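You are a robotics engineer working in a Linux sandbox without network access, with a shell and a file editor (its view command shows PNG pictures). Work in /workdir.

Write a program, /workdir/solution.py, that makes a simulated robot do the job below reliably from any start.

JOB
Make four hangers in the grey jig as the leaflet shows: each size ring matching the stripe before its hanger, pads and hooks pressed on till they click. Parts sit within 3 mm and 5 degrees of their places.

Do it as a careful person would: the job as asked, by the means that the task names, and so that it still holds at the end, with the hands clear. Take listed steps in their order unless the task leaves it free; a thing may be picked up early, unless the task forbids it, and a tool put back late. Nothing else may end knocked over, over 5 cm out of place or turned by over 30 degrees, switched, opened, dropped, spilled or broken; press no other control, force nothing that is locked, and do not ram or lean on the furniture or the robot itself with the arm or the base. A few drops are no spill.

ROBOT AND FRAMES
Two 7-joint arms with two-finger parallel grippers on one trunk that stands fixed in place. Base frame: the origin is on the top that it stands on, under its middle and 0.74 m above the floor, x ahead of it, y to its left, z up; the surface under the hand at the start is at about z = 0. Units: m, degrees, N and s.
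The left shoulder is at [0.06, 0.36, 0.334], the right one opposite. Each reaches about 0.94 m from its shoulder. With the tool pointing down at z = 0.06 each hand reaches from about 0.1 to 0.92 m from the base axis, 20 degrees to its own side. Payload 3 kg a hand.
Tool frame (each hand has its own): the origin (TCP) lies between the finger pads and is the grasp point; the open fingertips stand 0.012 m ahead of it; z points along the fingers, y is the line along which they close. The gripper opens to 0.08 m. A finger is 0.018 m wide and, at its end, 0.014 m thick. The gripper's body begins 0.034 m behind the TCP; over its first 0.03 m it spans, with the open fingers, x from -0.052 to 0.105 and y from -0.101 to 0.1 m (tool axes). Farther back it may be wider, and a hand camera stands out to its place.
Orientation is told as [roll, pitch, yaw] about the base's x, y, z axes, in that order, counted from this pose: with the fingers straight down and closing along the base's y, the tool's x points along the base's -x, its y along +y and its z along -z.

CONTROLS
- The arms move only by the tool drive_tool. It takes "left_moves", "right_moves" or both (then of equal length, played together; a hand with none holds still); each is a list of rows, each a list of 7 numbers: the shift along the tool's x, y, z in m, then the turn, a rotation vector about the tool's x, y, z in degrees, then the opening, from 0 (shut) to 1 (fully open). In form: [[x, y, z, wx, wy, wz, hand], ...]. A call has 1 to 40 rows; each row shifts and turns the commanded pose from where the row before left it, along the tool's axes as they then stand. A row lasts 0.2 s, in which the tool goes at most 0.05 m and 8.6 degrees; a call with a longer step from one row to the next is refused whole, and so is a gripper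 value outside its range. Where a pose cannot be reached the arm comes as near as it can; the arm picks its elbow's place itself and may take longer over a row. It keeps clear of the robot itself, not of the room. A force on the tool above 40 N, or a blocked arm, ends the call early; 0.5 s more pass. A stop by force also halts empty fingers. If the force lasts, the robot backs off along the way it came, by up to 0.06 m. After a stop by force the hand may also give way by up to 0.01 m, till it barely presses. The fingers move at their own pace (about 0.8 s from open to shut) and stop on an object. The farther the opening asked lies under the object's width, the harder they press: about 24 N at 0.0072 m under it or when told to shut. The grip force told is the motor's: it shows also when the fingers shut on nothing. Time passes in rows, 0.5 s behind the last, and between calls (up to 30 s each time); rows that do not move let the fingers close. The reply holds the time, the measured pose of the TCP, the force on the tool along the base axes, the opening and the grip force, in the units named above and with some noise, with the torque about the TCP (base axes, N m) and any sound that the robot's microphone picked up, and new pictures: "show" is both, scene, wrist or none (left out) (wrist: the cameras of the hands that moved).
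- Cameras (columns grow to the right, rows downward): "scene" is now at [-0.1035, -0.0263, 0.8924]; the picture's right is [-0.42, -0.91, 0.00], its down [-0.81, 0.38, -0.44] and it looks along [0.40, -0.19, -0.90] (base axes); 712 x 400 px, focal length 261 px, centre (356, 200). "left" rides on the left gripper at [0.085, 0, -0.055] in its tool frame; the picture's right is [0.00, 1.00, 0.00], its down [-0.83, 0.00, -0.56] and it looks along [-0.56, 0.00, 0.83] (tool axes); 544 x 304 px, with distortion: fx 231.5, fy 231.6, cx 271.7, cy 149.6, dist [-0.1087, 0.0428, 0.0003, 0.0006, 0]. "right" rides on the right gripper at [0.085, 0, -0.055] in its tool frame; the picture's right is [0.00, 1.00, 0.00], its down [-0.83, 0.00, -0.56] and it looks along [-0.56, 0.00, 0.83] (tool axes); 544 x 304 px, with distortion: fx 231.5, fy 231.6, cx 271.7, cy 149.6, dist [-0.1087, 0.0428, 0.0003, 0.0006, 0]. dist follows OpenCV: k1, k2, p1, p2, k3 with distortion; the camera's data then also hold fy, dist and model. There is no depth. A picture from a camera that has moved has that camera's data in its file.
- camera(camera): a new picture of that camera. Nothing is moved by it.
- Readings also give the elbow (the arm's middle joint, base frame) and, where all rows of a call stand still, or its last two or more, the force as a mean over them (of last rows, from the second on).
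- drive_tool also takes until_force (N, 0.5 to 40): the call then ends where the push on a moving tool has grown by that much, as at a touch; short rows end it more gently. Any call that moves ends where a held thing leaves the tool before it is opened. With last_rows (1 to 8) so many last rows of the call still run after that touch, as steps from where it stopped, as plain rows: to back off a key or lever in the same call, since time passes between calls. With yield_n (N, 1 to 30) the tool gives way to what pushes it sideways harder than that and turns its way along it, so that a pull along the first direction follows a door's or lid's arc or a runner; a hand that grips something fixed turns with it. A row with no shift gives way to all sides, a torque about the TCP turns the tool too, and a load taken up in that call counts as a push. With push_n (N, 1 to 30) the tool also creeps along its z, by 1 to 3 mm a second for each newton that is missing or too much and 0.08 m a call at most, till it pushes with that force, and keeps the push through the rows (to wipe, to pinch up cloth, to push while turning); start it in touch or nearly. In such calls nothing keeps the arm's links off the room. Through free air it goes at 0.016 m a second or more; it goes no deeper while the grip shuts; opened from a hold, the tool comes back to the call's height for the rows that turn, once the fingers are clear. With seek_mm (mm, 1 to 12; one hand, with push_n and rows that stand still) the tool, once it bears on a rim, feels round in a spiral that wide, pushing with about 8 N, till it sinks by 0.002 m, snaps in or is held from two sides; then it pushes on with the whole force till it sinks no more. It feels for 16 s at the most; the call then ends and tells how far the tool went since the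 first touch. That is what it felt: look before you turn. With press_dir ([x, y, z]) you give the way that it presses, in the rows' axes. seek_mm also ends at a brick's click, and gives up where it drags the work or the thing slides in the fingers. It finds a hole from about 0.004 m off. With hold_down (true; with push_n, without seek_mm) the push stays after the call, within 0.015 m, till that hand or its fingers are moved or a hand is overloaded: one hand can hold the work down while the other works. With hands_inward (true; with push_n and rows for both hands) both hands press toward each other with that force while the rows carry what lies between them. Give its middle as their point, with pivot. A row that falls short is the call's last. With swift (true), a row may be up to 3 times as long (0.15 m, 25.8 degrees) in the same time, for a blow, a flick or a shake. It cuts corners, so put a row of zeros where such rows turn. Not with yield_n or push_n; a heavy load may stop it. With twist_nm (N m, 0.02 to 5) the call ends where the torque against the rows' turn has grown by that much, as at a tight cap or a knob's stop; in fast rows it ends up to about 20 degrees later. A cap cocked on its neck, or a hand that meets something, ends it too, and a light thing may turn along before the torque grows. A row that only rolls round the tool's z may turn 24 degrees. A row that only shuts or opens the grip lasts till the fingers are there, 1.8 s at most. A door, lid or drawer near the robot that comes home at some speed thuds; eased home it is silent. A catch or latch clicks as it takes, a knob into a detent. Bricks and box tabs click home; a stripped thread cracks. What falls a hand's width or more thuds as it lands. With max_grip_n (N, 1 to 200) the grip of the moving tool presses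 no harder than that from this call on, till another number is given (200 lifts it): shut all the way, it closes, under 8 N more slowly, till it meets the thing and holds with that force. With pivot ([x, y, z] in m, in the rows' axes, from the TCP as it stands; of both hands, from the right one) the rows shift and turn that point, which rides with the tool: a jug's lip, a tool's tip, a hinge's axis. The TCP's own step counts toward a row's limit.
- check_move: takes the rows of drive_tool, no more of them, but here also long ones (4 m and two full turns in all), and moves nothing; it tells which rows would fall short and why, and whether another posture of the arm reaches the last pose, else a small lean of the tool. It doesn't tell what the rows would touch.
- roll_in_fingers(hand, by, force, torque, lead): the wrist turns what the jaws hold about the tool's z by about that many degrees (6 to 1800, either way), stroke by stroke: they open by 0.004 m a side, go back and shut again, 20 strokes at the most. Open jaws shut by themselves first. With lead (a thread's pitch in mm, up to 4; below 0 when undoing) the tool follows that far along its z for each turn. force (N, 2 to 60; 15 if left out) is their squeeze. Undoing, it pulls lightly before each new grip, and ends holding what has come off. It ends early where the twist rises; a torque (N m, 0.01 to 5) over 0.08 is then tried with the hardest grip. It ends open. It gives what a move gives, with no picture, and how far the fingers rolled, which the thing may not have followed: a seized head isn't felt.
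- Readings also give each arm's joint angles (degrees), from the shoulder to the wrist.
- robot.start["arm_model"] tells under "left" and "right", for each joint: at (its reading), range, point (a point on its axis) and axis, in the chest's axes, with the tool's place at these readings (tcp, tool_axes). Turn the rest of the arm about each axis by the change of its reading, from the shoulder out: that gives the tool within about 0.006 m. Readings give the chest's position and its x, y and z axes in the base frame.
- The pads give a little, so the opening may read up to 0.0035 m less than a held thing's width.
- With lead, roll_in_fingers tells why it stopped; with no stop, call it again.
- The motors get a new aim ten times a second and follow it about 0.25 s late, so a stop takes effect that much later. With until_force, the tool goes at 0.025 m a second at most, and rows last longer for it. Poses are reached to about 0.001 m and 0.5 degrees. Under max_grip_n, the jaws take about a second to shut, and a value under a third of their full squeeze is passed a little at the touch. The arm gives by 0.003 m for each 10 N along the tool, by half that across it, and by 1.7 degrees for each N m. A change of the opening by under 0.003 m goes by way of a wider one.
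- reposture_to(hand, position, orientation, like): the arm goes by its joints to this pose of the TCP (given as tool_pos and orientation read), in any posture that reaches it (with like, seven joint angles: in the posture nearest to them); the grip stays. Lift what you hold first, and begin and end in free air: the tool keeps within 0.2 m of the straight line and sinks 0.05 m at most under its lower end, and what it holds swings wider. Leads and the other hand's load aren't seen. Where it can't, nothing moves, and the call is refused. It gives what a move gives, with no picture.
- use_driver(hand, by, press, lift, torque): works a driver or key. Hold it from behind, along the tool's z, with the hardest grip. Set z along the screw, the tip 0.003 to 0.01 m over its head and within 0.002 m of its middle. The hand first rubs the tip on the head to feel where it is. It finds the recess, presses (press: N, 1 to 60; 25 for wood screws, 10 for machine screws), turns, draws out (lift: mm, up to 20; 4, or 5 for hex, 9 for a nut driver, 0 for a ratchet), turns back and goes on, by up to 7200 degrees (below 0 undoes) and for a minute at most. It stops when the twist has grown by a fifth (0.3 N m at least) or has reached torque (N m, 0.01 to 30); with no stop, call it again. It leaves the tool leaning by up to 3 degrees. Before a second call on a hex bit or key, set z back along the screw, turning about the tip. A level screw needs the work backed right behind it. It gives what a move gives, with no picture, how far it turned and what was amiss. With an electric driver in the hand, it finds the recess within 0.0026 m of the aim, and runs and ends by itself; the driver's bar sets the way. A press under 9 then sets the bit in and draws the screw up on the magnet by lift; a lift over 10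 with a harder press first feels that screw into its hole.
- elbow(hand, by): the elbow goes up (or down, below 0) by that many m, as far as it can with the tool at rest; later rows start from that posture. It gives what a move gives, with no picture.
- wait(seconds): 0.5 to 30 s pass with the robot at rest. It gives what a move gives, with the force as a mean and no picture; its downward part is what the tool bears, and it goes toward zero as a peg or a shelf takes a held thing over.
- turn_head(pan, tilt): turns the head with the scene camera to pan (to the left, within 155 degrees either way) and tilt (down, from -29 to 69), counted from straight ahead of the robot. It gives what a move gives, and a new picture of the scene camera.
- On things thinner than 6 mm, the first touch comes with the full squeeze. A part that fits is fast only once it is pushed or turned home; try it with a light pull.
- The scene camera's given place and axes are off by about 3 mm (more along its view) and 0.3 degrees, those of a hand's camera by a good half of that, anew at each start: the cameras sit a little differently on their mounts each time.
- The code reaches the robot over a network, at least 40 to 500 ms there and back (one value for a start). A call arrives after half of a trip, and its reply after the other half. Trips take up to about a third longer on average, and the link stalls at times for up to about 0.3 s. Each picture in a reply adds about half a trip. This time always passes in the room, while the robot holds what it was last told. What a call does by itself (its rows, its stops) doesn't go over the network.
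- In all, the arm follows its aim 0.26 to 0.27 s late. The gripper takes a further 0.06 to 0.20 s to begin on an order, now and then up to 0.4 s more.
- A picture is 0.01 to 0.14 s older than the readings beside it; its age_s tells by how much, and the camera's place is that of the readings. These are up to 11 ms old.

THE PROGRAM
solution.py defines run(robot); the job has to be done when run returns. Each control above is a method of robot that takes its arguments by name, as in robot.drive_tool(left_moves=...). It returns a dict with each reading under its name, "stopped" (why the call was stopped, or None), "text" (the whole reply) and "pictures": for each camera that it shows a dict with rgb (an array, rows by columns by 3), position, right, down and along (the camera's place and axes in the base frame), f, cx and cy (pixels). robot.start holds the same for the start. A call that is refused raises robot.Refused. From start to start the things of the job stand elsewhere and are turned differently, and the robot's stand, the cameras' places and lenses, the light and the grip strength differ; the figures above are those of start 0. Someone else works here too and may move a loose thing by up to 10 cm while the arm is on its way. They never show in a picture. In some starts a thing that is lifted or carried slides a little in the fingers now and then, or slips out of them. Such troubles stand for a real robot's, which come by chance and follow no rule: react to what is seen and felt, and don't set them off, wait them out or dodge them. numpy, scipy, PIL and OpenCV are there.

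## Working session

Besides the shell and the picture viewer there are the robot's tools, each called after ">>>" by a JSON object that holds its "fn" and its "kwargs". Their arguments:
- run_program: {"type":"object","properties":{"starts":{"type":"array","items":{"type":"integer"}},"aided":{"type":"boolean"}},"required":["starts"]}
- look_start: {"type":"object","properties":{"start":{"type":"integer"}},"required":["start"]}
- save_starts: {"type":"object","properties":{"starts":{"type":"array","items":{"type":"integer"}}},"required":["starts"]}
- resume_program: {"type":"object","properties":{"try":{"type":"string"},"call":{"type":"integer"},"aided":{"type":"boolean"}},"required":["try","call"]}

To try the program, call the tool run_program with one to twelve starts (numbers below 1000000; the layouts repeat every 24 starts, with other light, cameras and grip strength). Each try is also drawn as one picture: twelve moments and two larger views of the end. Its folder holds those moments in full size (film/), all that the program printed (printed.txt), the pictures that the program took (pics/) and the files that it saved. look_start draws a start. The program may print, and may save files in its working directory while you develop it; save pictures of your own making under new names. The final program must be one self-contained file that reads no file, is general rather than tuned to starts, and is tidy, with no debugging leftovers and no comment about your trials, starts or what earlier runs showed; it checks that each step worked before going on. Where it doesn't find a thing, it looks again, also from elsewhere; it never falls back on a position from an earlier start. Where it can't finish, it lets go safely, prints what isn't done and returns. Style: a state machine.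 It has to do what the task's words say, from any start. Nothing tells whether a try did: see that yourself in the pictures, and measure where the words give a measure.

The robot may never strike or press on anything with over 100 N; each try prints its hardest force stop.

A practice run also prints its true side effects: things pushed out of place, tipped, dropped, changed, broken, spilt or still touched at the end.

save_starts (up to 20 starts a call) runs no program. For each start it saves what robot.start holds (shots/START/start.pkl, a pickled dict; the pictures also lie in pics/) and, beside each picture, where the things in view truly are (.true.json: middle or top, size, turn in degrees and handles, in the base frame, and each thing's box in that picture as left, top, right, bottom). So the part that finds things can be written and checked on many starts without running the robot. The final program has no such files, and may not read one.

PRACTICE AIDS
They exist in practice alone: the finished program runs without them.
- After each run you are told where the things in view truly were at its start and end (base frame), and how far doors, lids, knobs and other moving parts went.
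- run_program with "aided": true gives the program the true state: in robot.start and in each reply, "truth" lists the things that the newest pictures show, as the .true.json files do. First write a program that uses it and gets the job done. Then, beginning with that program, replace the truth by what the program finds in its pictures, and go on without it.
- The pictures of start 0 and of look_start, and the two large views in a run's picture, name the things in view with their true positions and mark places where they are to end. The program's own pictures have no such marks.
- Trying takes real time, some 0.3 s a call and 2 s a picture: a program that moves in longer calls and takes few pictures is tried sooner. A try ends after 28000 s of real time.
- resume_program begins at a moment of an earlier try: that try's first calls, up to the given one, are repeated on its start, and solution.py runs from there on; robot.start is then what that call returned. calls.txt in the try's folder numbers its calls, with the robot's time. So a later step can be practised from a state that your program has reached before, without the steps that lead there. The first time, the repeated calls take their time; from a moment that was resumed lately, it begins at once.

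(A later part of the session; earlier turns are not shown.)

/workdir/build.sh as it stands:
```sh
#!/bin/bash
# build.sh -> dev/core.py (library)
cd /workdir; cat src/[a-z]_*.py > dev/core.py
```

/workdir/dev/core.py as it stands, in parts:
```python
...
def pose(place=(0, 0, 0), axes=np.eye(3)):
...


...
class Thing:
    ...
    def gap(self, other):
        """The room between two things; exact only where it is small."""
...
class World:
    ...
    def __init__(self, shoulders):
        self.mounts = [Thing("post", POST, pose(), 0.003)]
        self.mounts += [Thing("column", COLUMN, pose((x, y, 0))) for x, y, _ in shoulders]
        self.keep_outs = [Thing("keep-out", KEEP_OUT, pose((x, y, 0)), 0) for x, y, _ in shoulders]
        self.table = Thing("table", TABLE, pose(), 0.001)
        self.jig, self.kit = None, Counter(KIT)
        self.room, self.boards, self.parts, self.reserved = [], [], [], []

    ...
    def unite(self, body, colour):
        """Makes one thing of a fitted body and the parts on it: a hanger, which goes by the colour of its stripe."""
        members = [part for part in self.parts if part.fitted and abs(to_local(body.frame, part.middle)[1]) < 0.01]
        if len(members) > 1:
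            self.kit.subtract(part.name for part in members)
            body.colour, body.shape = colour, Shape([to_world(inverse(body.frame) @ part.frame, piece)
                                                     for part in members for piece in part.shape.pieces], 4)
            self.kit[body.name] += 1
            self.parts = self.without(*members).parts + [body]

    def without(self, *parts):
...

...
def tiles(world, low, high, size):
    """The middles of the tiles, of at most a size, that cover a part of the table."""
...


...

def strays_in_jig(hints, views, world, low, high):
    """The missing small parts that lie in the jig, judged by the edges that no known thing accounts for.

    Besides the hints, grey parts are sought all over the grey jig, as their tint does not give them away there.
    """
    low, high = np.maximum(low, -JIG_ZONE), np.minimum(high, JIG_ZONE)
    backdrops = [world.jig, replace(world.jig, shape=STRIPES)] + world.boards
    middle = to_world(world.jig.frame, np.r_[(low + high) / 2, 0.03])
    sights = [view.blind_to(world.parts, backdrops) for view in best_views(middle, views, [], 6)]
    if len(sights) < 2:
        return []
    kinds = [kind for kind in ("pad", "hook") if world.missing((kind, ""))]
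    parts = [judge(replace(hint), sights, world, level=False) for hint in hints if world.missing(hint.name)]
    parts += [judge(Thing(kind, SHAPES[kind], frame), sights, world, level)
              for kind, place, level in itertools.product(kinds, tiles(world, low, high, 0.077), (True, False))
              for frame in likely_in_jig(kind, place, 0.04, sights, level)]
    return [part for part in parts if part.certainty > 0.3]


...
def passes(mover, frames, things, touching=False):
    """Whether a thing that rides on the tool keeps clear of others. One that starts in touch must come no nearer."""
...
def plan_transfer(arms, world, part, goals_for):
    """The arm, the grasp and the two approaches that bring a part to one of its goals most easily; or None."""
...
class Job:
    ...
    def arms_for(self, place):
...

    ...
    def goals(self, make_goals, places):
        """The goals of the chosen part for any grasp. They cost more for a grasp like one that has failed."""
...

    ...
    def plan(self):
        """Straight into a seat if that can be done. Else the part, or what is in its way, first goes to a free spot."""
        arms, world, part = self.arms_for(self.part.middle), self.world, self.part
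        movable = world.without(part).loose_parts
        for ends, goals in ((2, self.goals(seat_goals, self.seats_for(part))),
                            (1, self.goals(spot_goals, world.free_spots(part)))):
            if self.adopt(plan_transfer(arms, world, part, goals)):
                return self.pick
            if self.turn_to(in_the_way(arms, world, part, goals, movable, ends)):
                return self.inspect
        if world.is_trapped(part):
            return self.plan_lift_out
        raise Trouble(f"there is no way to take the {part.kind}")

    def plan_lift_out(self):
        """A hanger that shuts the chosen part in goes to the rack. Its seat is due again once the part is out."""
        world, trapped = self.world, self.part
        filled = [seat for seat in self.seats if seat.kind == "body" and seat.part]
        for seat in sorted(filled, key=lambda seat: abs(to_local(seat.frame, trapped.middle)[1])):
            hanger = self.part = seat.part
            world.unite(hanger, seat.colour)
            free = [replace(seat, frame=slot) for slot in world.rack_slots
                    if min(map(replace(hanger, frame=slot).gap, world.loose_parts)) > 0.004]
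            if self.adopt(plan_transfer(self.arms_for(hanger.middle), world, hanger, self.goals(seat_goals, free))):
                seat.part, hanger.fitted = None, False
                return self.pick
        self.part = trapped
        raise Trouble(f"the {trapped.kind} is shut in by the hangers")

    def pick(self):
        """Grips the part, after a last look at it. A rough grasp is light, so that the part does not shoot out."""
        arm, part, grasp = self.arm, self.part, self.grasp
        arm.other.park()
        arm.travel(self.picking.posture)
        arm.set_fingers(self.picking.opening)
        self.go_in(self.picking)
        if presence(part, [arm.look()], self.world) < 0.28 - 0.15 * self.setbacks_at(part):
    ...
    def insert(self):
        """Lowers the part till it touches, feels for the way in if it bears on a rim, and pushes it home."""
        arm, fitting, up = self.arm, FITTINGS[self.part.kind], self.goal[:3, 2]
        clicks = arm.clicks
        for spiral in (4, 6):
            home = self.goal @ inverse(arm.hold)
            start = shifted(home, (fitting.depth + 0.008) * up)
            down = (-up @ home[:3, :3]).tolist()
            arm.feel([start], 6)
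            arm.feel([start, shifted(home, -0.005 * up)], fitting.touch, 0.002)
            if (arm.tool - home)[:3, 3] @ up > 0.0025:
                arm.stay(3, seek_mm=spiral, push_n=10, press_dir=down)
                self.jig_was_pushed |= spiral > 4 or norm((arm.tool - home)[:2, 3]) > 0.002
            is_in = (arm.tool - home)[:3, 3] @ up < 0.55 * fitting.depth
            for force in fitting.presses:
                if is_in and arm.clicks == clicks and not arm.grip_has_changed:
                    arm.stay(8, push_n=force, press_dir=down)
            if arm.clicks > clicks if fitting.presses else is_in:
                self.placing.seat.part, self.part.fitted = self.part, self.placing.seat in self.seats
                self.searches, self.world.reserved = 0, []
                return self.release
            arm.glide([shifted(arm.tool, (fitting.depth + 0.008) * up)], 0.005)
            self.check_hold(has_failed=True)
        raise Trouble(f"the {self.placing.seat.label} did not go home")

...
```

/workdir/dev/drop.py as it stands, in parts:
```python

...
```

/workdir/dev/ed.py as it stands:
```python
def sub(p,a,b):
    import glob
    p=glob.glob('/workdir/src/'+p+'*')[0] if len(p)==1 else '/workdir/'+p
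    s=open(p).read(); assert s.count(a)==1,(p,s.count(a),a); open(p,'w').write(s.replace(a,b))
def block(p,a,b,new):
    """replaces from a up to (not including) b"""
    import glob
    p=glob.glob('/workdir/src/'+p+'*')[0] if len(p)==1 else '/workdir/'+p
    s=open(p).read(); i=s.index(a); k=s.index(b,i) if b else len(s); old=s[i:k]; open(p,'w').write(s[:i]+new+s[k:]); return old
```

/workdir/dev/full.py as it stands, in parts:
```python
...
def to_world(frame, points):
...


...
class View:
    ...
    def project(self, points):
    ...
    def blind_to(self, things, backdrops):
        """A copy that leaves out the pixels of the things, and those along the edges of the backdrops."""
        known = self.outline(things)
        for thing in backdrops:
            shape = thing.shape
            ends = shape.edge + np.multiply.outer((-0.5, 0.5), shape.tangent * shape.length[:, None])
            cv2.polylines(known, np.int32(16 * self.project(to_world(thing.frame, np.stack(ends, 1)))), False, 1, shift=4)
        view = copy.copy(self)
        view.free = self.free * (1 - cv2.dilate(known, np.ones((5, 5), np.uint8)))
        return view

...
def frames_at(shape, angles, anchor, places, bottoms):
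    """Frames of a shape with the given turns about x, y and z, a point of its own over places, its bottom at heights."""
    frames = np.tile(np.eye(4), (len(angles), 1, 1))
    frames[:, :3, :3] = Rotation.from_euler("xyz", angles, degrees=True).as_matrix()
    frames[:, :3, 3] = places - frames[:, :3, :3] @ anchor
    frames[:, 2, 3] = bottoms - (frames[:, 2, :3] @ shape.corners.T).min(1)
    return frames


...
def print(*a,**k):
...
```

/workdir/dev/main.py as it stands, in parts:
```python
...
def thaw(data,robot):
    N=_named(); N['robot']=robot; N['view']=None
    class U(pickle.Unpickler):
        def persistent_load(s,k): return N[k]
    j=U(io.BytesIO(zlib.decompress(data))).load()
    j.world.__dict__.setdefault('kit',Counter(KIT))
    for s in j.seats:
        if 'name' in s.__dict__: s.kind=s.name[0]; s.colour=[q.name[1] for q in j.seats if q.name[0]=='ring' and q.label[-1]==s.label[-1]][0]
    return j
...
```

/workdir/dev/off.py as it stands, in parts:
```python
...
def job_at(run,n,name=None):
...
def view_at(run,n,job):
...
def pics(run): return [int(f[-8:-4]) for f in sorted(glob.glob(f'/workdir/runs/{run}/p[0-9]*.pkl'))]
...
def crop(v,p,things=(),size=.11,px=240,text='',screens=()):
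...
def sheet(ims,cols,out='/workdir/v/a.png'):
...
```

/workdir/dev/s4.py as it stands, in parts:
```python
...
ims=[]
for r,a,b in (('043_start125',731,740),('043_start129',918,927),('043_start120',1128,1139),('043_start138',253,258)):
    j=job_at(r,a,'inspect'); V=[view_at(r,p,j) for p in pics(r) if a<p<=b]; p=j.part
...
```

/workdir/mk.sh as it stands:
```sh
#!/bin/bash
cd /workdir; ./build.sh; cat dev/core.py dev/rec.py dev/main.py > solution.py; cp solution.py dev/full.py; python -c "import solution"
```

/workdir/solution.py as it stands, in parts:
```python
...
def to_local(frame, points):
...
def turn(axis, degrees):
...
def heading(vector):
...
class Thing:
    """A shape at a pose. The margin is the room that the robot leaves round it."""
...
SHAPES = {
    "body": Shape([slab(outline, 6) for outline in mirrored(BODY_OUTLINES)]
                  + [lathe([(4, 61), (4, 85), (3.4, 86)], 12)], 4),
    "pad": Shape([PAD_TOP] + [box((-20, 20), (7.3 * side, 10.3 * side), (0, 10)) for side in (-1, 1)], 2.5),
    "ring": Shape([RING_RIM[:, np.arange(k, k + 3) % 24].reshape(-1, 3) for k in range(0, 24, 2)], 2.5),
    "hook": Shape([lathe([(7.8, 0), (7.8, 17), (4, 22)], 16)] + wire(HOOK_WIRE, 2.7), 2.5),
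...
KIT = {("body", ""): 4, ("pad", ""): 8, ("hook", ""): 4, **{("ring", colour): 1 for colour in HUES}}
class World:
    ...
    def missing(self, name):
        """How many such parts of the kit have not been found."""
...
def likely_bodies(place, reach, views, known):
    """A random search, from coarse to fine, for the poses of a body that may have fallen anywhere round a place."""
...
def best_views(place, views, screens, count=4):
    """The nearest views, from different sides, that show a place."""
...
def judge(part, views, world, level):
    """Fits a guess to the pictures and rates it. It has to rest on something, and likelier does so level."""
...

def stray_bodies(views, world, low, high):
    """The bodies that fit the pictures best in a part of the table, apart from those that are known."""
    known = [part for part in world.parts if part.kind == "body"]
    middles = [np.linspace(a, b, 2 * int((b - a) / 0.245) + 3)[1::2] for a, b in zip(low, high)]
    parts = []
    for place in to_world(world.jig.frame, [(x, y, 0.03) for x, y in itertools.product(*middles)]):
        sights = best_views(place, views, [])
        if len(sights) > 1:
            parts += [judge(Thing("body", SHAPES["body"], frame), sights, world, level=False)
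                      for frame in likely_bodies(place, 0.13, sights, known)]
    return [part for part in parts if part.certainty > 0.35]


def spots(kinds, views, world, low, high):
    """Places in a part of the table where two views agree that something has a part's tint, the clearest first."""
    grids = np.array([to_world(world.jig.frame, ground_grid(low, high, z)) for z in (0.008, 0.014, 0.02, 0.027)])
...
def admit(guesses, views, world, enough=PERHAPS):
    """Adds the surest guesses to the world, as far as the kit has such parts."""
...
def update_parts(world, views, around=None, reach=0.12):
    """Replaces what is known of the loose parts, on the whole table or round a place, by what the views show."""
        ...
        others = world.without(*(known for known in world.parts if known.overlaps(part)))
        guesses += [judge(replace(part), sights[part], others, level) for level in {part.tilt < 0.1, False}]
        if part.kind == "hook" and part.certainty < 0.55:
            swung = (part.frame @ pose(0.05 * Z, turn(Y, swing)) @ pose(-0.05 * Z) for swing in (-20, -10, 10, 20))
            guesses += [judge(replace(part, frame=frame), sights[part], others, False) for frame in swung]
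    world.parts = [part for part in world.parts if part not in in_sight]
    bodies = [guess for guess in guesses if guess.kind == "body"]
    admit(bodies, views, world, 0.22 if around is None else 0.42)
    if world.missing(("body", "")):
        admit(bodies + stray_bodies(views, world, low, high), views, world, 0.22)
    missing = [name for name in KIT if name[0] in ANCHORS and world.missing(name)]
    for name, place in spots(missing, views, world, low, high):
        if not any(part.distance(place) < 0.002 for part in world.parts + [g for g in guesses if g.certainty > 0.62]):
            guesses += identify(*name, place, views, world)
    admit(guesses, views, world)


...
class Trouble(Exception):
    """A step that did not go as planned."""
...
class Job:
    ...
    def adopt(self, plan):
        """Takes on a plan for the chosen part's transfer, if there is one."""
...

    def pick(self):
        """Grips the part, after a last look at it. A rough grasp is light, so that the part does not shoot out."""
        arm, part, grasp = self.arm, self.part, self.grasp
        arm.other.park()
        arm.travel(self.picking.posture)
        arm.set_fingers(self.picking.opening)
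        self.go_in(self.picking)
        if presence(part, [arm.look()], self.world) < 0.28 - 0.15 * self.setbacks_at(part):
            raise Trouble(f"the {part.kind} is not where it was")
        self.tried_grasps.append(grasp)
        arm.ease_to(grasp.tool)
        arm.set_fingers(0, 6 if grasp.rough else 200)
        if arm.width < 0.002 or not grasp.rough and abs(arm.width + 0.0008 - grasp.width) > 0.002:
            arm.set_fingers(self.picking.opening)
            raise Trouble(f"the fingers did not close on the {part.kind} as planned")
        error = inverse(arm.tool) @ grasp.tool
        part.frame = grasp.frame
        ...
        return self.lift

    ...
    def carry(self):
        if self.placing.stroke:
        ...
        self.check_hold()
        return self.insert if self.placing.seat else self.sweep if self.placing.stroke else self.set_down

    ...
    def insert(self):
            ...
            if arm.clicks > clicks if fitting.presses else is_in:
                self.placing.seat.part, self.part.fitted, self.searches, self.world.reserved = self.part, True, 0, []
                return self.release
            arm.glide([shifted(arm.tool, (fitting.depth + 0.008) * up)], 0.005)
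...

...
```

```bash
cd /workdir; grep -E "^(700) " runs/043_start125/log.txt | cut -c100-; grep -E "^(784|82[0-9]|85[0-9]) .*seek" runs/043_start129/log.txt | cut -c100-; grep -E "^(10[5-9][0-9]) .*seek" runs/043_start120/log.txt | cut -c100-; sed -n 60,106p src/h_station.py; cd dev; cat > s5.py <<'EOF'
from off import *
j=job_at('043_start129',867,'plan_lift_out'); w=j.world; t=j.part
s=[s for s in j.seats if s.kind=='body' and s.part][0]; h=s.part; w.unite(h,s.colour)
print(h.gap(t),[ (round(min(map(replace(h,frame=slot).gap,w.loose_parts)),4)) for slot in w.rack_slots])
print(passes(h,[pose(),pose(.1*Z)],[t],touching=True))
j=job_at('043_start129',766,'plan_lift_out'); w=j.world; t=j.part
s=[s for s in j.seats if s.kind=='body' and s.part][0]; h=j.part=s.part; w.unite(h,s.colour)
free=[replace(s,frame=slot) for slot in w.rack_slots]
for ww in (w,w.without(t)):
    print(bool(plan_transfer(j.arms_for(h.middle),ww,h,j.goals(seat_goals,free))))
V=[view_at('043_start129',p,j) for p in pics('043_start129') if 752<p<=766]
sheet([crop(v,t.middle,[t],size=.16,px=330) for v in V],4)
EOF
python s5.py
```

```text
-4.5, 8.7] 0.0115  {'the right tool went since the first touch': [-0.0065, -0.0038, -0.0004]} 
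.2, 10.7] 0.0115  {'the left tool went since the first touch': [-0.003, -0.0028, -0.0029]} 
-0.8, 8.1] 0.0117  {'the right tool went since the first touch': [-0.0024, -0.0107, -0.0031]} 
.2, 0.2] 0.0118 stopped in row 3 (left hand): it sank and bears again, or is held from two sides; the commanded pose is now th {'the left tool went since the first touch': [-0.0014, -0.0002, -0.0051]} 
, 1.2, 2.4] 0.0116 stopped in row 3 (left hand): it sank and bears again, or is held from two sides; the commanded pose is now th {'the left tool went since the first touch': [-0.0042, 0.0041, -0.0055]} 
.2, 0.0] 0.0115 stopped in row 3 (right hand): it sank and bears again, or is held from two sides; the commanded pose is now t {'the right tool went since the first touch': [-0.0024, -0.0006, -0.0052]} 
            lens.offset = pose(offset[:3], spin(offset[3:]))
        return np.concatenate([0.3 * unknowns] + [
            clear * (np.sum((view.project(to_world(stripes.frame, edges.points)) - edges.pixels) * edges.normals, 1)
                     - out)
            for view, edges, (out, clear) in matches])

    solution = np.zeros(len(spreads))
    for reach in (5, 4, 3, 2):
        seen = [(view, visible_edges(view, stripes, creases=False)) for view in views]
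        found = [(view, edges, find_edges(view, edges, reach)) for view, edges in seen if len(edges.points)]
        solution = least_squares(misfit, solution, args=(found,), loss="soft_l1", f_scale=0.3).x
        misfit(solution, found)
    return stripes.frame if edge_support(stripes, views) > 0.6 else None


def balance_colours(frame, views):
    """Sets a camera's cast by the grey table before the jig, and its vividness by the stripes."""
    def median_chroma(local):
        points = to_world(frame, local.reshape(-1, 3))
        chromas = [sample(view.chroma, view.project(points))[view.shows(points)] for view in views]
        return np.median(np.vstack(chromas), 0)

    lens = views[0].lens
    lens.cast = lens.cast + lens.vividness * median_chroma(ground_grid((-0.19, -0.2), (-0.13, 0.2), 0))
    lens.vividness *= float(np.mean([norm(median_chroma(ground_grid((x - 0.003, -0.04), (x + 0.004, 0.04), STRIPE_Z)))
                                     for x in STRIPE_X]))


def find_boards(jig, views):
    """The bodies' rack, left of the jig, and the board of the hooks and pads, right of it."""
    local = ground_grid(*TABLE_SPAN, BOARD_TOP)
    wood = mean_on(to_world(jig, local), views, [tinted(view.chroma, 38, 0.3, 20) for view in views])
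    boards = []
    for kind, shape, side in (("rack", RACK, 1), ("board", BOARD, -1)):
        plate, plates = Shape(shape.pieces[:1], 8), []
        for yaw in range(-15, 16, 3):
            scores = rectangle_mean(wood * (side * local[..., 1] > 0), 2 * shape.half[:2], yaw)
            best = np.unravel_index(scores.argmax(), scores.shape)
            plates.append((scores[best], Thing(kind, plate, jig @ pose(local[best] * (1, 1, 0), turn(Z, yaw)))))
        plates = [thing for score, thing in sorted(plates, key=lambda pair: -pair[0])[:5] if score > 0.3]
        for thing in plates:
            fit(thing, views, reaches=(14, 10, 8, 6, 4, 3), creases=False, **ON_THE_LEVEL)
        if plates:
            boards.append(Thing(kind, shape, max(plates, key=lambda thing: edge_support(thing, views)).frame, 0.001))
    return boards


0.001162556403276855 [np.float64(-0.005), np.float64(-0.0062), np.float64(-0.0073), np.float64(0.0186)]
False
False
True
```

View /workdir/v/a.png

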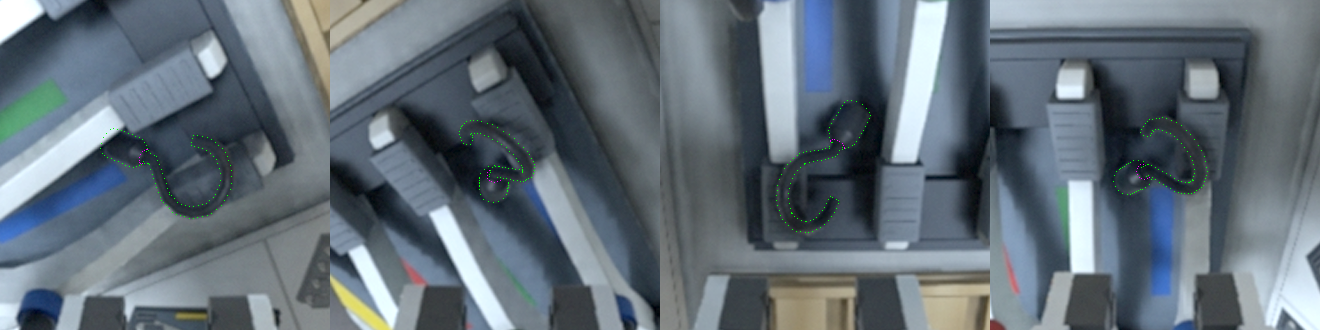

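```bash
cd /workdir/dev && python - <<'EOF'
from ed import *
sub('z','''        return self.insert if self.placing.seat else self.sweep''','''        return self.insert if self.placing.seat in self.seats else self.sweep''')
sub('z','''                self.placing.seat.part, self.part.fitted = self.part, self.placing.seat in self.seats
                self.searches, self.world.reserved = 0, []
''','''                self.placing.seat.part, self.part.fitted, self.searches, self.world.reserved = self.part, True, 0, []
''')
block('z','    def plan_lift_out(','    def pick(','''    def plan_lift_out(self):
        """A hanger that shuts the chosen part in goes to the rack, if need be from under that part.

        Its seat is due again once the part is out.
        """
        trapped = self.part
        apart = {seat: abs(to_local(seat.frame, trapped.middle)[1])
                 for seat in self.seats if seat.kind == "body" and seat.part}
        beside = sorted((seat for seat in apart if apart[seat] < 0.07), key=apart.get)
        for ignored, seat in itertools.product(([], [trapped]), beside):
            hanger = self.part = seat.part
            self.world.unite(hanger, seat.colour)
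            world = self.world.without(*ignored)
            free = [replace(seat, frame=slot) for slot in world.rack_slots
                    if all(replace(hanger, frame=slot).gap(part) > 0.004 for part in world.loose_parts)]
            if self.adopt(plan_transfer(self.arms_for(hanger.middle), world, hanger, self.goals(seat_goals, free))):
                seat.part, hanger.fitted = None, False
                return self.pick
        self.part = trapped
        raise Trouble(f"the {trapped.kind} is shut in by the hangers")

''')
sub('f','''        self.jig, self.kit = None, Counter(KIT)
''','''        self.jig, self.kit, self.body_shapes = None, Counter(KIT), {"": SHAPES["body"]}
''')
sub('f','''            self.kit[body.name] += 1
''','''            self.kit[body.name], self.body_shapes[colour] = 1, body.shape
''')
block('i','def stray_bodies(','def strays_in_jig(','''def stray_bodies(views, world, low, high):
    """The missing bodies, bare or with parts on them, that fit the pictures best in a part of the table."""
    known = [part for part in world.parts if part.kind == "body"]
    models = [Thing("body", shape, pose(axes=turn(Z, yaw)), colour=colour) for colour, shape in world.body_shapes.items()
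              for yaw in ((0, 180) if colour else (0,)) if world.missing(("body", colour))]
    parts = []
    for place in tiles(world, low, high, 0.245) if models else ():
        sights = best_views(place, views, [])
        if len(sights) > 1:
            parts += [judge(replace(model, frame=frame @ model.frame), sights, world, level=False)
                      for frame in likely_bodies(place, 0.13, sights, known) for model in models]
    return [part for part in parts if part.certainty > 0.35]


''')
sub('i','''    if world.missing(("body", "")):
        admit(bodies + stray_bodies(views, world, low, high), views, world, 0.22)
''','''    admit(bodies + stray_bodies(views, world, low, high), views, world, 0.22)
''')
sub('dev/main.py',"j.world.__dict__.setdefault('kit',Counter(KIT))","j.world.__dict__.setdefault('kit',Counter(KIT)); j.world.__dict__.setdefault('body_shapes',{'':SHAPES['body'],**{p.colour:p.shape for p in j.world.parts if p.kind=='body' and p.colour}})")
EOF
cd .. && ./mk.sh; cat src_041/[a-z]_*.py > solution.py; cd dev; cat > s4.py <<'EOF'
from off import *
ims=[]
for r,a,b,wide in (('043_start125',731,740,0),('043_start129',918,927,0),('043_start120',1128,1139,0),('043_start138',268,320,1)):
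    j=job_at(r,a+3*wide,'inspect'); V=[view_at(r,p,j) for p in pics(r) if (278 if wide else a)<p<=b]; p=j.part; t=time.time()
    for VV in ([V] if wide else (V[:2],V[:3],V[-3:])):
        update_parts(j.world,VV,None if wide else p.middle)
        q=[q for q in j.world.parts if q.name==p.name]
        print(r,p.name,[(k.middle,round(k.certainty,2),round(heading(k.frame[:,0])),round(k.tilt)) for k in q],round(time.time()-t),flush=True)
    ims+=[crop(v,(q or [p])[0].middle,q,size=.3,px=330,text=f'{r[9:]} {v.n}') for v in (best_views((q or [p])[0].middle,V,[])*2)[:2]]
sheet(ims,4)
EOF
export OMP_NUM_THREADS=1 OPENBLAS_NUM_THREADS=1; python s4.py; python lg.py 043_start120 1225 1355 '#' | cut -c1-200 | tail -12
```

```text
043_start125 ('body', 'green') [(array([0.385, 0.341, 0.054]), 0.42, -92, 1)] 4
043_start125 ('body', 'green') [(array([0.385, 0.34 , 0.053]), 0.4, -92, 0)] 9
043_start125 ('body', 'green') [(array([0.384, 0.341, 0.053]), 0.41, -92, 0)] 14
043_start129 ('body', 'green') [(array([0.386, 0.335, 0.053]), 0.54, 91, 0)] 5
043_start129 ('body', 'green') [(array([0.386, 0.335, 0.053]), 0.53, 91, 0)] 5
043_start129 ('body', 'green') [(array([0.387, 0.335, 0.054]), 0.53, 91, 0)] 6
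043_start120 ('body', 'red') [(array([0.386, 0.145, 0.085]), 0.51, -91, 2)] 5
043_start120 ('body', 'red') [(array([0.386, 0.145, 0.085]), 0.52, -91, 2)] 5
043_start120 ('body', 'red') [(array([0.386, 0.145, 0.084]), 0.49, -91, 2)] 5
043_start138 ('body', 'blue') [(array([0.412, 0.424, 0.06 ]), 0.44, -94, 2)] 96
1225# release > check_sweeps yellowbody[ 0.251 -0.159 0.055] yaw-90 tilt0 c0.39 TRUE d[-0.7 -0.7 -0. ] yaw-90 tilt0
1225# check_sweeps > choose yellowbody[ 0.251 -0.159 0.055] yaw-90 tilt0 c0.39
1270# search > choose yellowbody[ 0.251 -0.159 0.055] yaw-90 tilt0 c0.39 missing []
1310# search > choose yellowbody[ 0.251 -0.159 0.055] yaw-90 tilt0 c0.39 missing []
1354# search > choose yellowbody[ 0.251 -0.159 0.055] yaw-90 tilt0 c0.39 missing []
1355# finish > None yellowbody[ 0.251 -0.159 0.055] yaw-90 tilt0 c0.39
```

View /workdir/v/a.png

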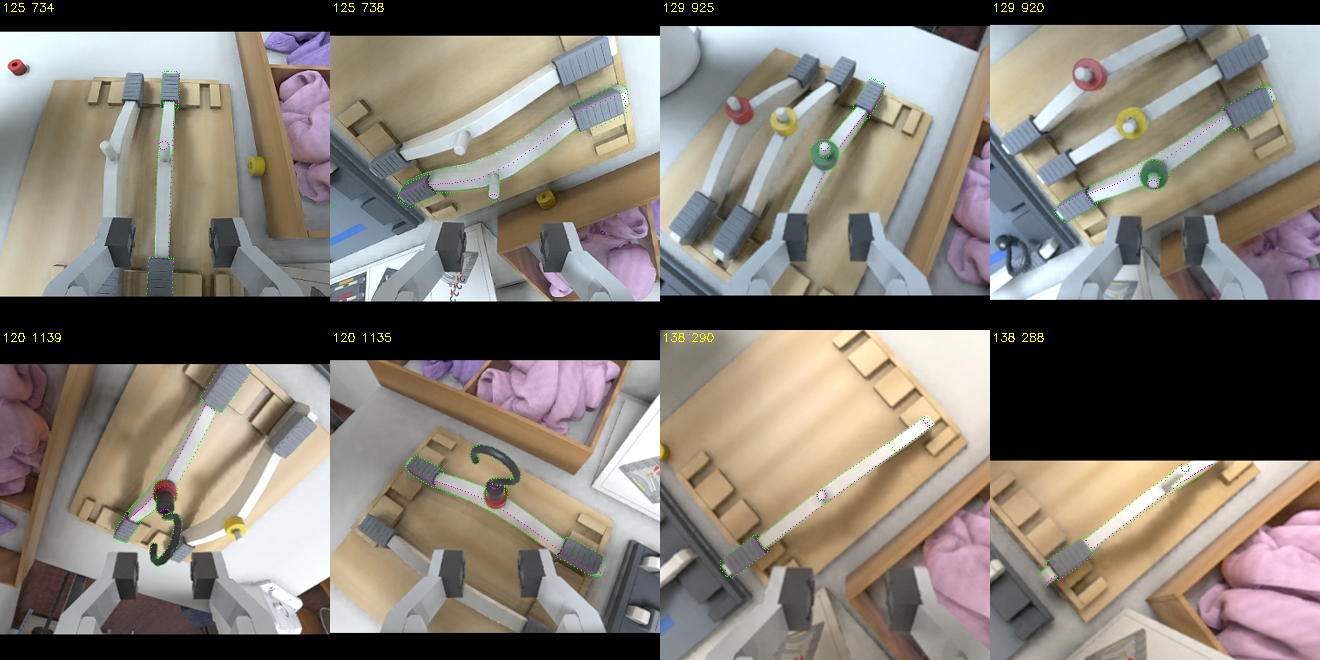

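```bash
cd /workdir/dev; grep -n -i "force of\|above 40\| N " ../runs/043_start121/log.txt | cut -c1-260 | head -5; python lg.py 043_start121 316 560 '#' | grep -v "choose >" | cut -c1-200; export OMP_NUM_THREADS=1 OPENBLAS_NUM_THREADS=1; cat verify.py
```

```text
496:365 drive l {'until_force': 4} 777.1 [0.2798, 0.0675, 0.0376] [-0.1, -23.8, 175.7] [0.7, 0.4, -0.7] 0.0635 stopped in row 10 (left hand): the force on the tool passed its limit at 40 N (the readings are from after the  
316# DROP pad [-0.07 -0.08 0.1109]
316# TROUBLE carry the pad slipped out of the fingers pad[0.264 0.061 0.105] yaw90 tilt0 c0.53 TRUE d[ 42.6 -20.6 -66.3] yaw-90 tilt0
326# inspect > plan pad[0.28 0.067 0.028] yaw-115 tilt91 c0.38 TRUE d[ 1.1 1. -0.5] yaw-115 tilt90
326# plan > plan_lift_out pad[0.28 0.067 0.028] yaw-115 tilt91 c0.38
326# plan_lift_out > pick redbody[0.306 0.14 0.055] yaw-90 tilt0 c0.56 left w12 open28 roughFalse lean[12,12] -> body of hanger 3 [0.389 0.445 0.008]
335# lift > carry redbody[0.306 0.14 0.055] yaw-90 tilt0 c0.56
351# check_jig > [<<run_path>.View object at 0x7f277bef6df0>,<<run_path>.View object at 0x7f277be52f30>,<<run_path>.View object at 0x7f2777d08190>] redbo
351# release > choose redbody[0.385 0.446 0.051] yaw-90 tilt0 c0.56 TRUE d[0.4 1. 0. ] yaw-90 tilt0
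359# inspect > plan pad[0.28 0.067 0.028] yaw-114 tilt90 c0.39 TRUE d[ 1.4 0.7 -0.2] yaw-115 tilt90
359# plan > pick pad[0.28 0.067 0.028] yaw-114 tilt90 c0.39 left w48 open64 roughTrue lean[24,50] -> STAGE [ 0.264 -0.111 0.016]
368# lift > carry pad[0.28 0.067 0.028] yaw-114 tilt90 c0.39
369# TROUBLE carry the pad slid in the fingers pad[0.279 0.067 0.101] yaw-114 tilt91 c0.39 TRUE d[ 1. -0.7 -11.5] yaw-112 tilt97
370# replan > carry pad[0.279 0.068 0.097] yaw-114 tilt92 c0.39 left w48 open64 roughTrue lean[24,50] -> STAGE [ 0.264 -0.111 0.017]
380# release > choose pad[ 0.26 -0.111 0.016] yaw119 tilt0 c0.39 TRUE d[103.1 150.8 22.5] yaw-90 tilt0
385# inspect > plan redbody[0.385 0.445 0.051] yaw-89 tilt0 c0.59 TRUE d[0.2 1.6 0. ] yaw-90 tilt0
385# plan > pick redbody[0.385 0.445 0.051] yaw-89 tilt0 c0.59 left w12 open28 roughFalse lean[12,12] -> body of hanger 3 [0.306 0.139 0.012]
394# lift > carry redbody[0.385 0.445 0.051] yaw-89 tilt0 c0.59
404# release > check_sweeps redbody[0.306 0.139 0.055] yaw-90 tilt0 c0.59 TRUE d[0.6 1.7 0. ] yaw-90 tilt0
404# check_sweeps > choose redbody[0.306 0.139 0.055] yaw-90 tilt0 c0.59
411# inspect > plan pad[ 0.454 -0.039 0.01 ] yaw78 tilt90 c0.59 TRUE d[ 0.9 -0.2 0.7] yaw-101 tilt90
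411# plan > pick pad[ 0.454 -0.039 0.01 ] yaw78 tilt90 c0.59 right w40 open56 roughFalse lean[24,50] -> STAGE [0.339 0.382 0.017]
421# lift > carry pad[ 0.454 -0.039 0.01 ] yaw78 tilt90 c0.59
435# release > choose pad[0.338 0.39 0.018] yaw180 tilt90 c0.59 TRUE d[ 24.6 -150.1 20.7] yaw-90 tilt0
443# inspect > plan pad[0.338 0.395 0.018] yaw-180 tilt90 c0.64 TRUE d[0.9 0.8 0.7] yaw0 tilt90
443# plan > pick pad[0.338 0.395 0.018] yaw-180 tilt90 c0.64 left w40 open56 roughFalse lean[24,36] -> STAGE [ 0.34 -0.095 0.013]
452# lift > carry pad[0.338 0.395 0.018] yaw-180 tilt90 c0.64
461# release > choose pad[ 0.339 -0.092 0.016] yaw180 tilt0 c0.64 TRUE d[-80.3 -22.5 0.5] yaw130 tilt0
467# inspect > plan pad[ 0.339 -0.097 0.016] yaw179 tilt0 c0.53 TRUE d[ 0. -0.4 0.5] yaw0 tilt0
467# plan > pick pad[ 0.339 -0.097 0.016] yaw179 tilt0 c0.53 right w21 open37 roughFalse lean[0,0] -> pad of hanger 3 [0.306 0.239 0.03 ]
476# lift > carry pad[ 0.339 -0.097 0.016] yaw179 tilt0 c0.53
485# release > choose pad[0.306 0.239 0.038] yaw-90 tilt0 c0.53 TRUE d[ 0.8 -0.3 36.5] yaw90 tilt0
490# inspect > plan pad[ 0.259 -0.115 0.016] yaw130 tilt0 c0.66 TRUE d[0.5 0.8 0.5] yaw130 tilt0
490# plan > pick pad[ 0.259 -0.115 0.016] yaw130 tilt0 c0.66 right w21 open37 roughFalse lean[12,12] -> pad of hanger 4 [0.251 0.039 0.03 ]
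499# TROUBLE lift 1 the held thing left the tool; the commanded pose is now the measured one pad[ 0.259 -0.115 0.016] yaw130 tilt0 c0.66 TRUE d[0.5 0.8 0
506# inspect > plan pad[ 0.267 -0.125 0.016] yaw-50 tilt0 c0.65 TRUE d[ 1.1 -0.1 0.5] yaw130 tilt0
506# plan > pick pad[ 0.267 -0.125 0.016] yaw-50 tilt0 c0.65 right w21 open37 roughFalse lean[12,12] -> pad of hanger 4 [0.251 0.039 0.03 ]
515# lift > carry pad[ 0.267 -0.125 0.016] yaw-50 tilt0 c0.65
523# release > choose pad[0.251 0.039 0.038] yaw-90 tilt0 c0.65 TRUE d[ 0.3 -0.2 34.5] yaw90 tilt0
530# inspect > plan pad[ 0.126 -0.207 0.008] yaw0 tilt0 c0.64 TRUE d[124.6 246.8 30.5] yaw90 tilt0
530# plan > pick pad[ 0.126 -0.207 0.008] yaw0 tilt0 c0.64 left w40 open56 roughFalse lean[24,24] -> STAGE [ 0.26 -0.111 0.008]
542# lift > carry pad[ 0.126 -0.207 0.008] yaw0 tilt0 c0.64
549# release > choose pad[ 0.26 -0.111 0.016] yaw-45 tilt0 c0.64 TRUE d[ -9.5 150.7 22.5] yaw90 tilt0
555# inspect > plan pad[ 0.259 -0.11 0.016] yaw-45 tilt0 c0.63 TRUE d[ -8.5 150.4 22.5] yaw90 tilt0
555# plan > pick pad[ 0.259 -0.11 0.016] yaw-45 tilt0 c0.63 right w21 open37 roughFalse lean[12,12] -> pad of hanger 4 [0.25 0.239 0.03 ]
"""measures all 20 parts in the last three pictures of each run"""
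from off import *
import json
def load(f,L):
    d=json.load(open(f[:-4]+'.json')); d['rgb']=cv2.imread(f)[:,:,::-1].copy(); v=View(d,L[f.split('_')[-1][:-4]])
    v.blockers.append(hand_at(v.told@inverse(CAMERA_MOUNT),.08 if len(L)==2 else .03,False)); return v
ims=[]
for r in [r for p in sys.argv[1:] for r in (runs(p) if 'start' not in p else [p])]:
    F=sorted((f for f in glob.glob(f'/workdir/runs/{r}/pics/*.png') if 'scene' not in f and '/000_' not in f),key=lambda f:int(os.path.basename(f).split('_')[0]))
    L={'left':Lens(),'right':Lens()}; V=[load(f,L) for f in F[:18]]
    jig,colours=find_jig([v for v in V if v.eye[2]<.24]); jig=calibrate(jig,V); L['end']=1
    V=[load(f,L) for f in F[-3:]]
    seats=leaflet_seats(jig,colours); P=[Thing(s.kind,SHAPES[s.kind],s.frame,colour=s.colour*(s.kind=='ring')) for s in seats]
    st=Thing('stripes',STRIPES,jig); fit(st,V,P,creases=False,**ON_THE_LEVEL)
    for p in P: p.frame=st.frame@inverse(jig)@p.frame
    out={}
    for s,p in zip(seats,P):
        q=replace(p); scr=[k for k in P if k is not p]; fit(q,V,scr,reaches=(3,2,1.5,1),shift_mm=3,turn_deg=3)
        ang=q.tilt if p.kind=='ring' else np.degrees(norm(spin_of(inverse(p.frame)@q.frame)))
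        sup=edge_support(q,V,scr,creases=True)
        if p.kind=='ring':
            c=max(HUES,key=lambda c:sum(np.nansum(looks(v,'ring',c)[0][v.outline([p])>0]) for v in V))
            if c!=p.colour: print('  WRONG COLOUR',s.label,c)
        if p.kind=='hook':
            W=[v for v in V if faces(v.eye,p)]; c=[certainty(replace(q,frame=q.frame@pose(axes=turn(Z,y))),W,scr) for y in(0,180)]
            if c[0]-c[1]<.02: print('  HOOK DIRECTION?',s.label,len(W),np.round(c,2))
        out.setdefault(p.kind,[]).append((norm(q.middle-p.middle)*1e3,ang,-sup))
    print(r,' '.join(f'{k}: {m[0]:.1f}mm {m[1]:.1f}deg s{-m[2]:.2f} |' for k in out for m in [np.max(out[k],0)]))
    v=max(V,key=lambda v:abs((v.eye-jig[:3,3])[0])); ims.append(crop(v,jig[:3,3]+.07*Z,size=.34,px=330,text=r))
sheet(ims,min(4,len(ims)))
```

```bash
cd /workdir; ./build.sh; cd dev; python lint.py; awk 'length>120{print FILENAME": "FNR": "length}' ../src/*.py
```

```text
unused []
lines 2552 >120: 3 >128: [] 122
['                print(f"Setback in {state.__name__}: {trouble}")', '        print("Not done: " + ", ".join(undone) if undone else "All four hangers are made.")']
../src/e_view.py: 70: 122
../src/i_parts.py: 91: 121
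../src/i_parts.py: 341: 121
```

```bash
cd /workdir/dev && python - <<'EOF'
from ed import *
sub('e','''            ends = shape.edge + np.multiply.outer((-0.5, 0.5), shape.tangent * shape.length[:, None])
            cv2.polylines(known, np.int32(16 * self.project(to_world(thing.frame, np.stack(ends, 1)))), False, 1, shift=4)
''','''            ends = np.stack([shape.edge + side * shape.tangent * shape.length[:, None] for side in (-0.5, 0.5)], 1)
            cv2.polylines(known, np.int32(16 * self.project(to_world(thing.frame, ends))), False, 1, shift=4)
''')
sub('i','''"""Frames of a shape with the given turns about x, y and z, a point of its own over places, its bottom at heights."""''','''"""Frames that turn a shape about x, y and z, put its anchor over the places and its lowest point at heights."""''')
sub('i','''    models = [Thing("body", shape, pose(axes=turn(Z, yaw)), colour=colour) for colour, shape in world.body_shapes.items()
              for yaw in ((0, 180) if colour else (0,)) if world.missing(("body", colour))]
''','''    models = [Thing("body", shape, pose(axes=turn(Z, yaw)), colour=colour)
              for colour, shape in world.body_shapes.items() if world.missing(("body", colour))
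              for yaw in ((0, 180) if colour else (0,))]
''')
EOF
cd .. && ./mk.sh && cat dev/full.py dev/drop.py > solution.py; df -h /workdir | tail -1
```

```text
/dev/vda        252G   11G   72G  13% /
```

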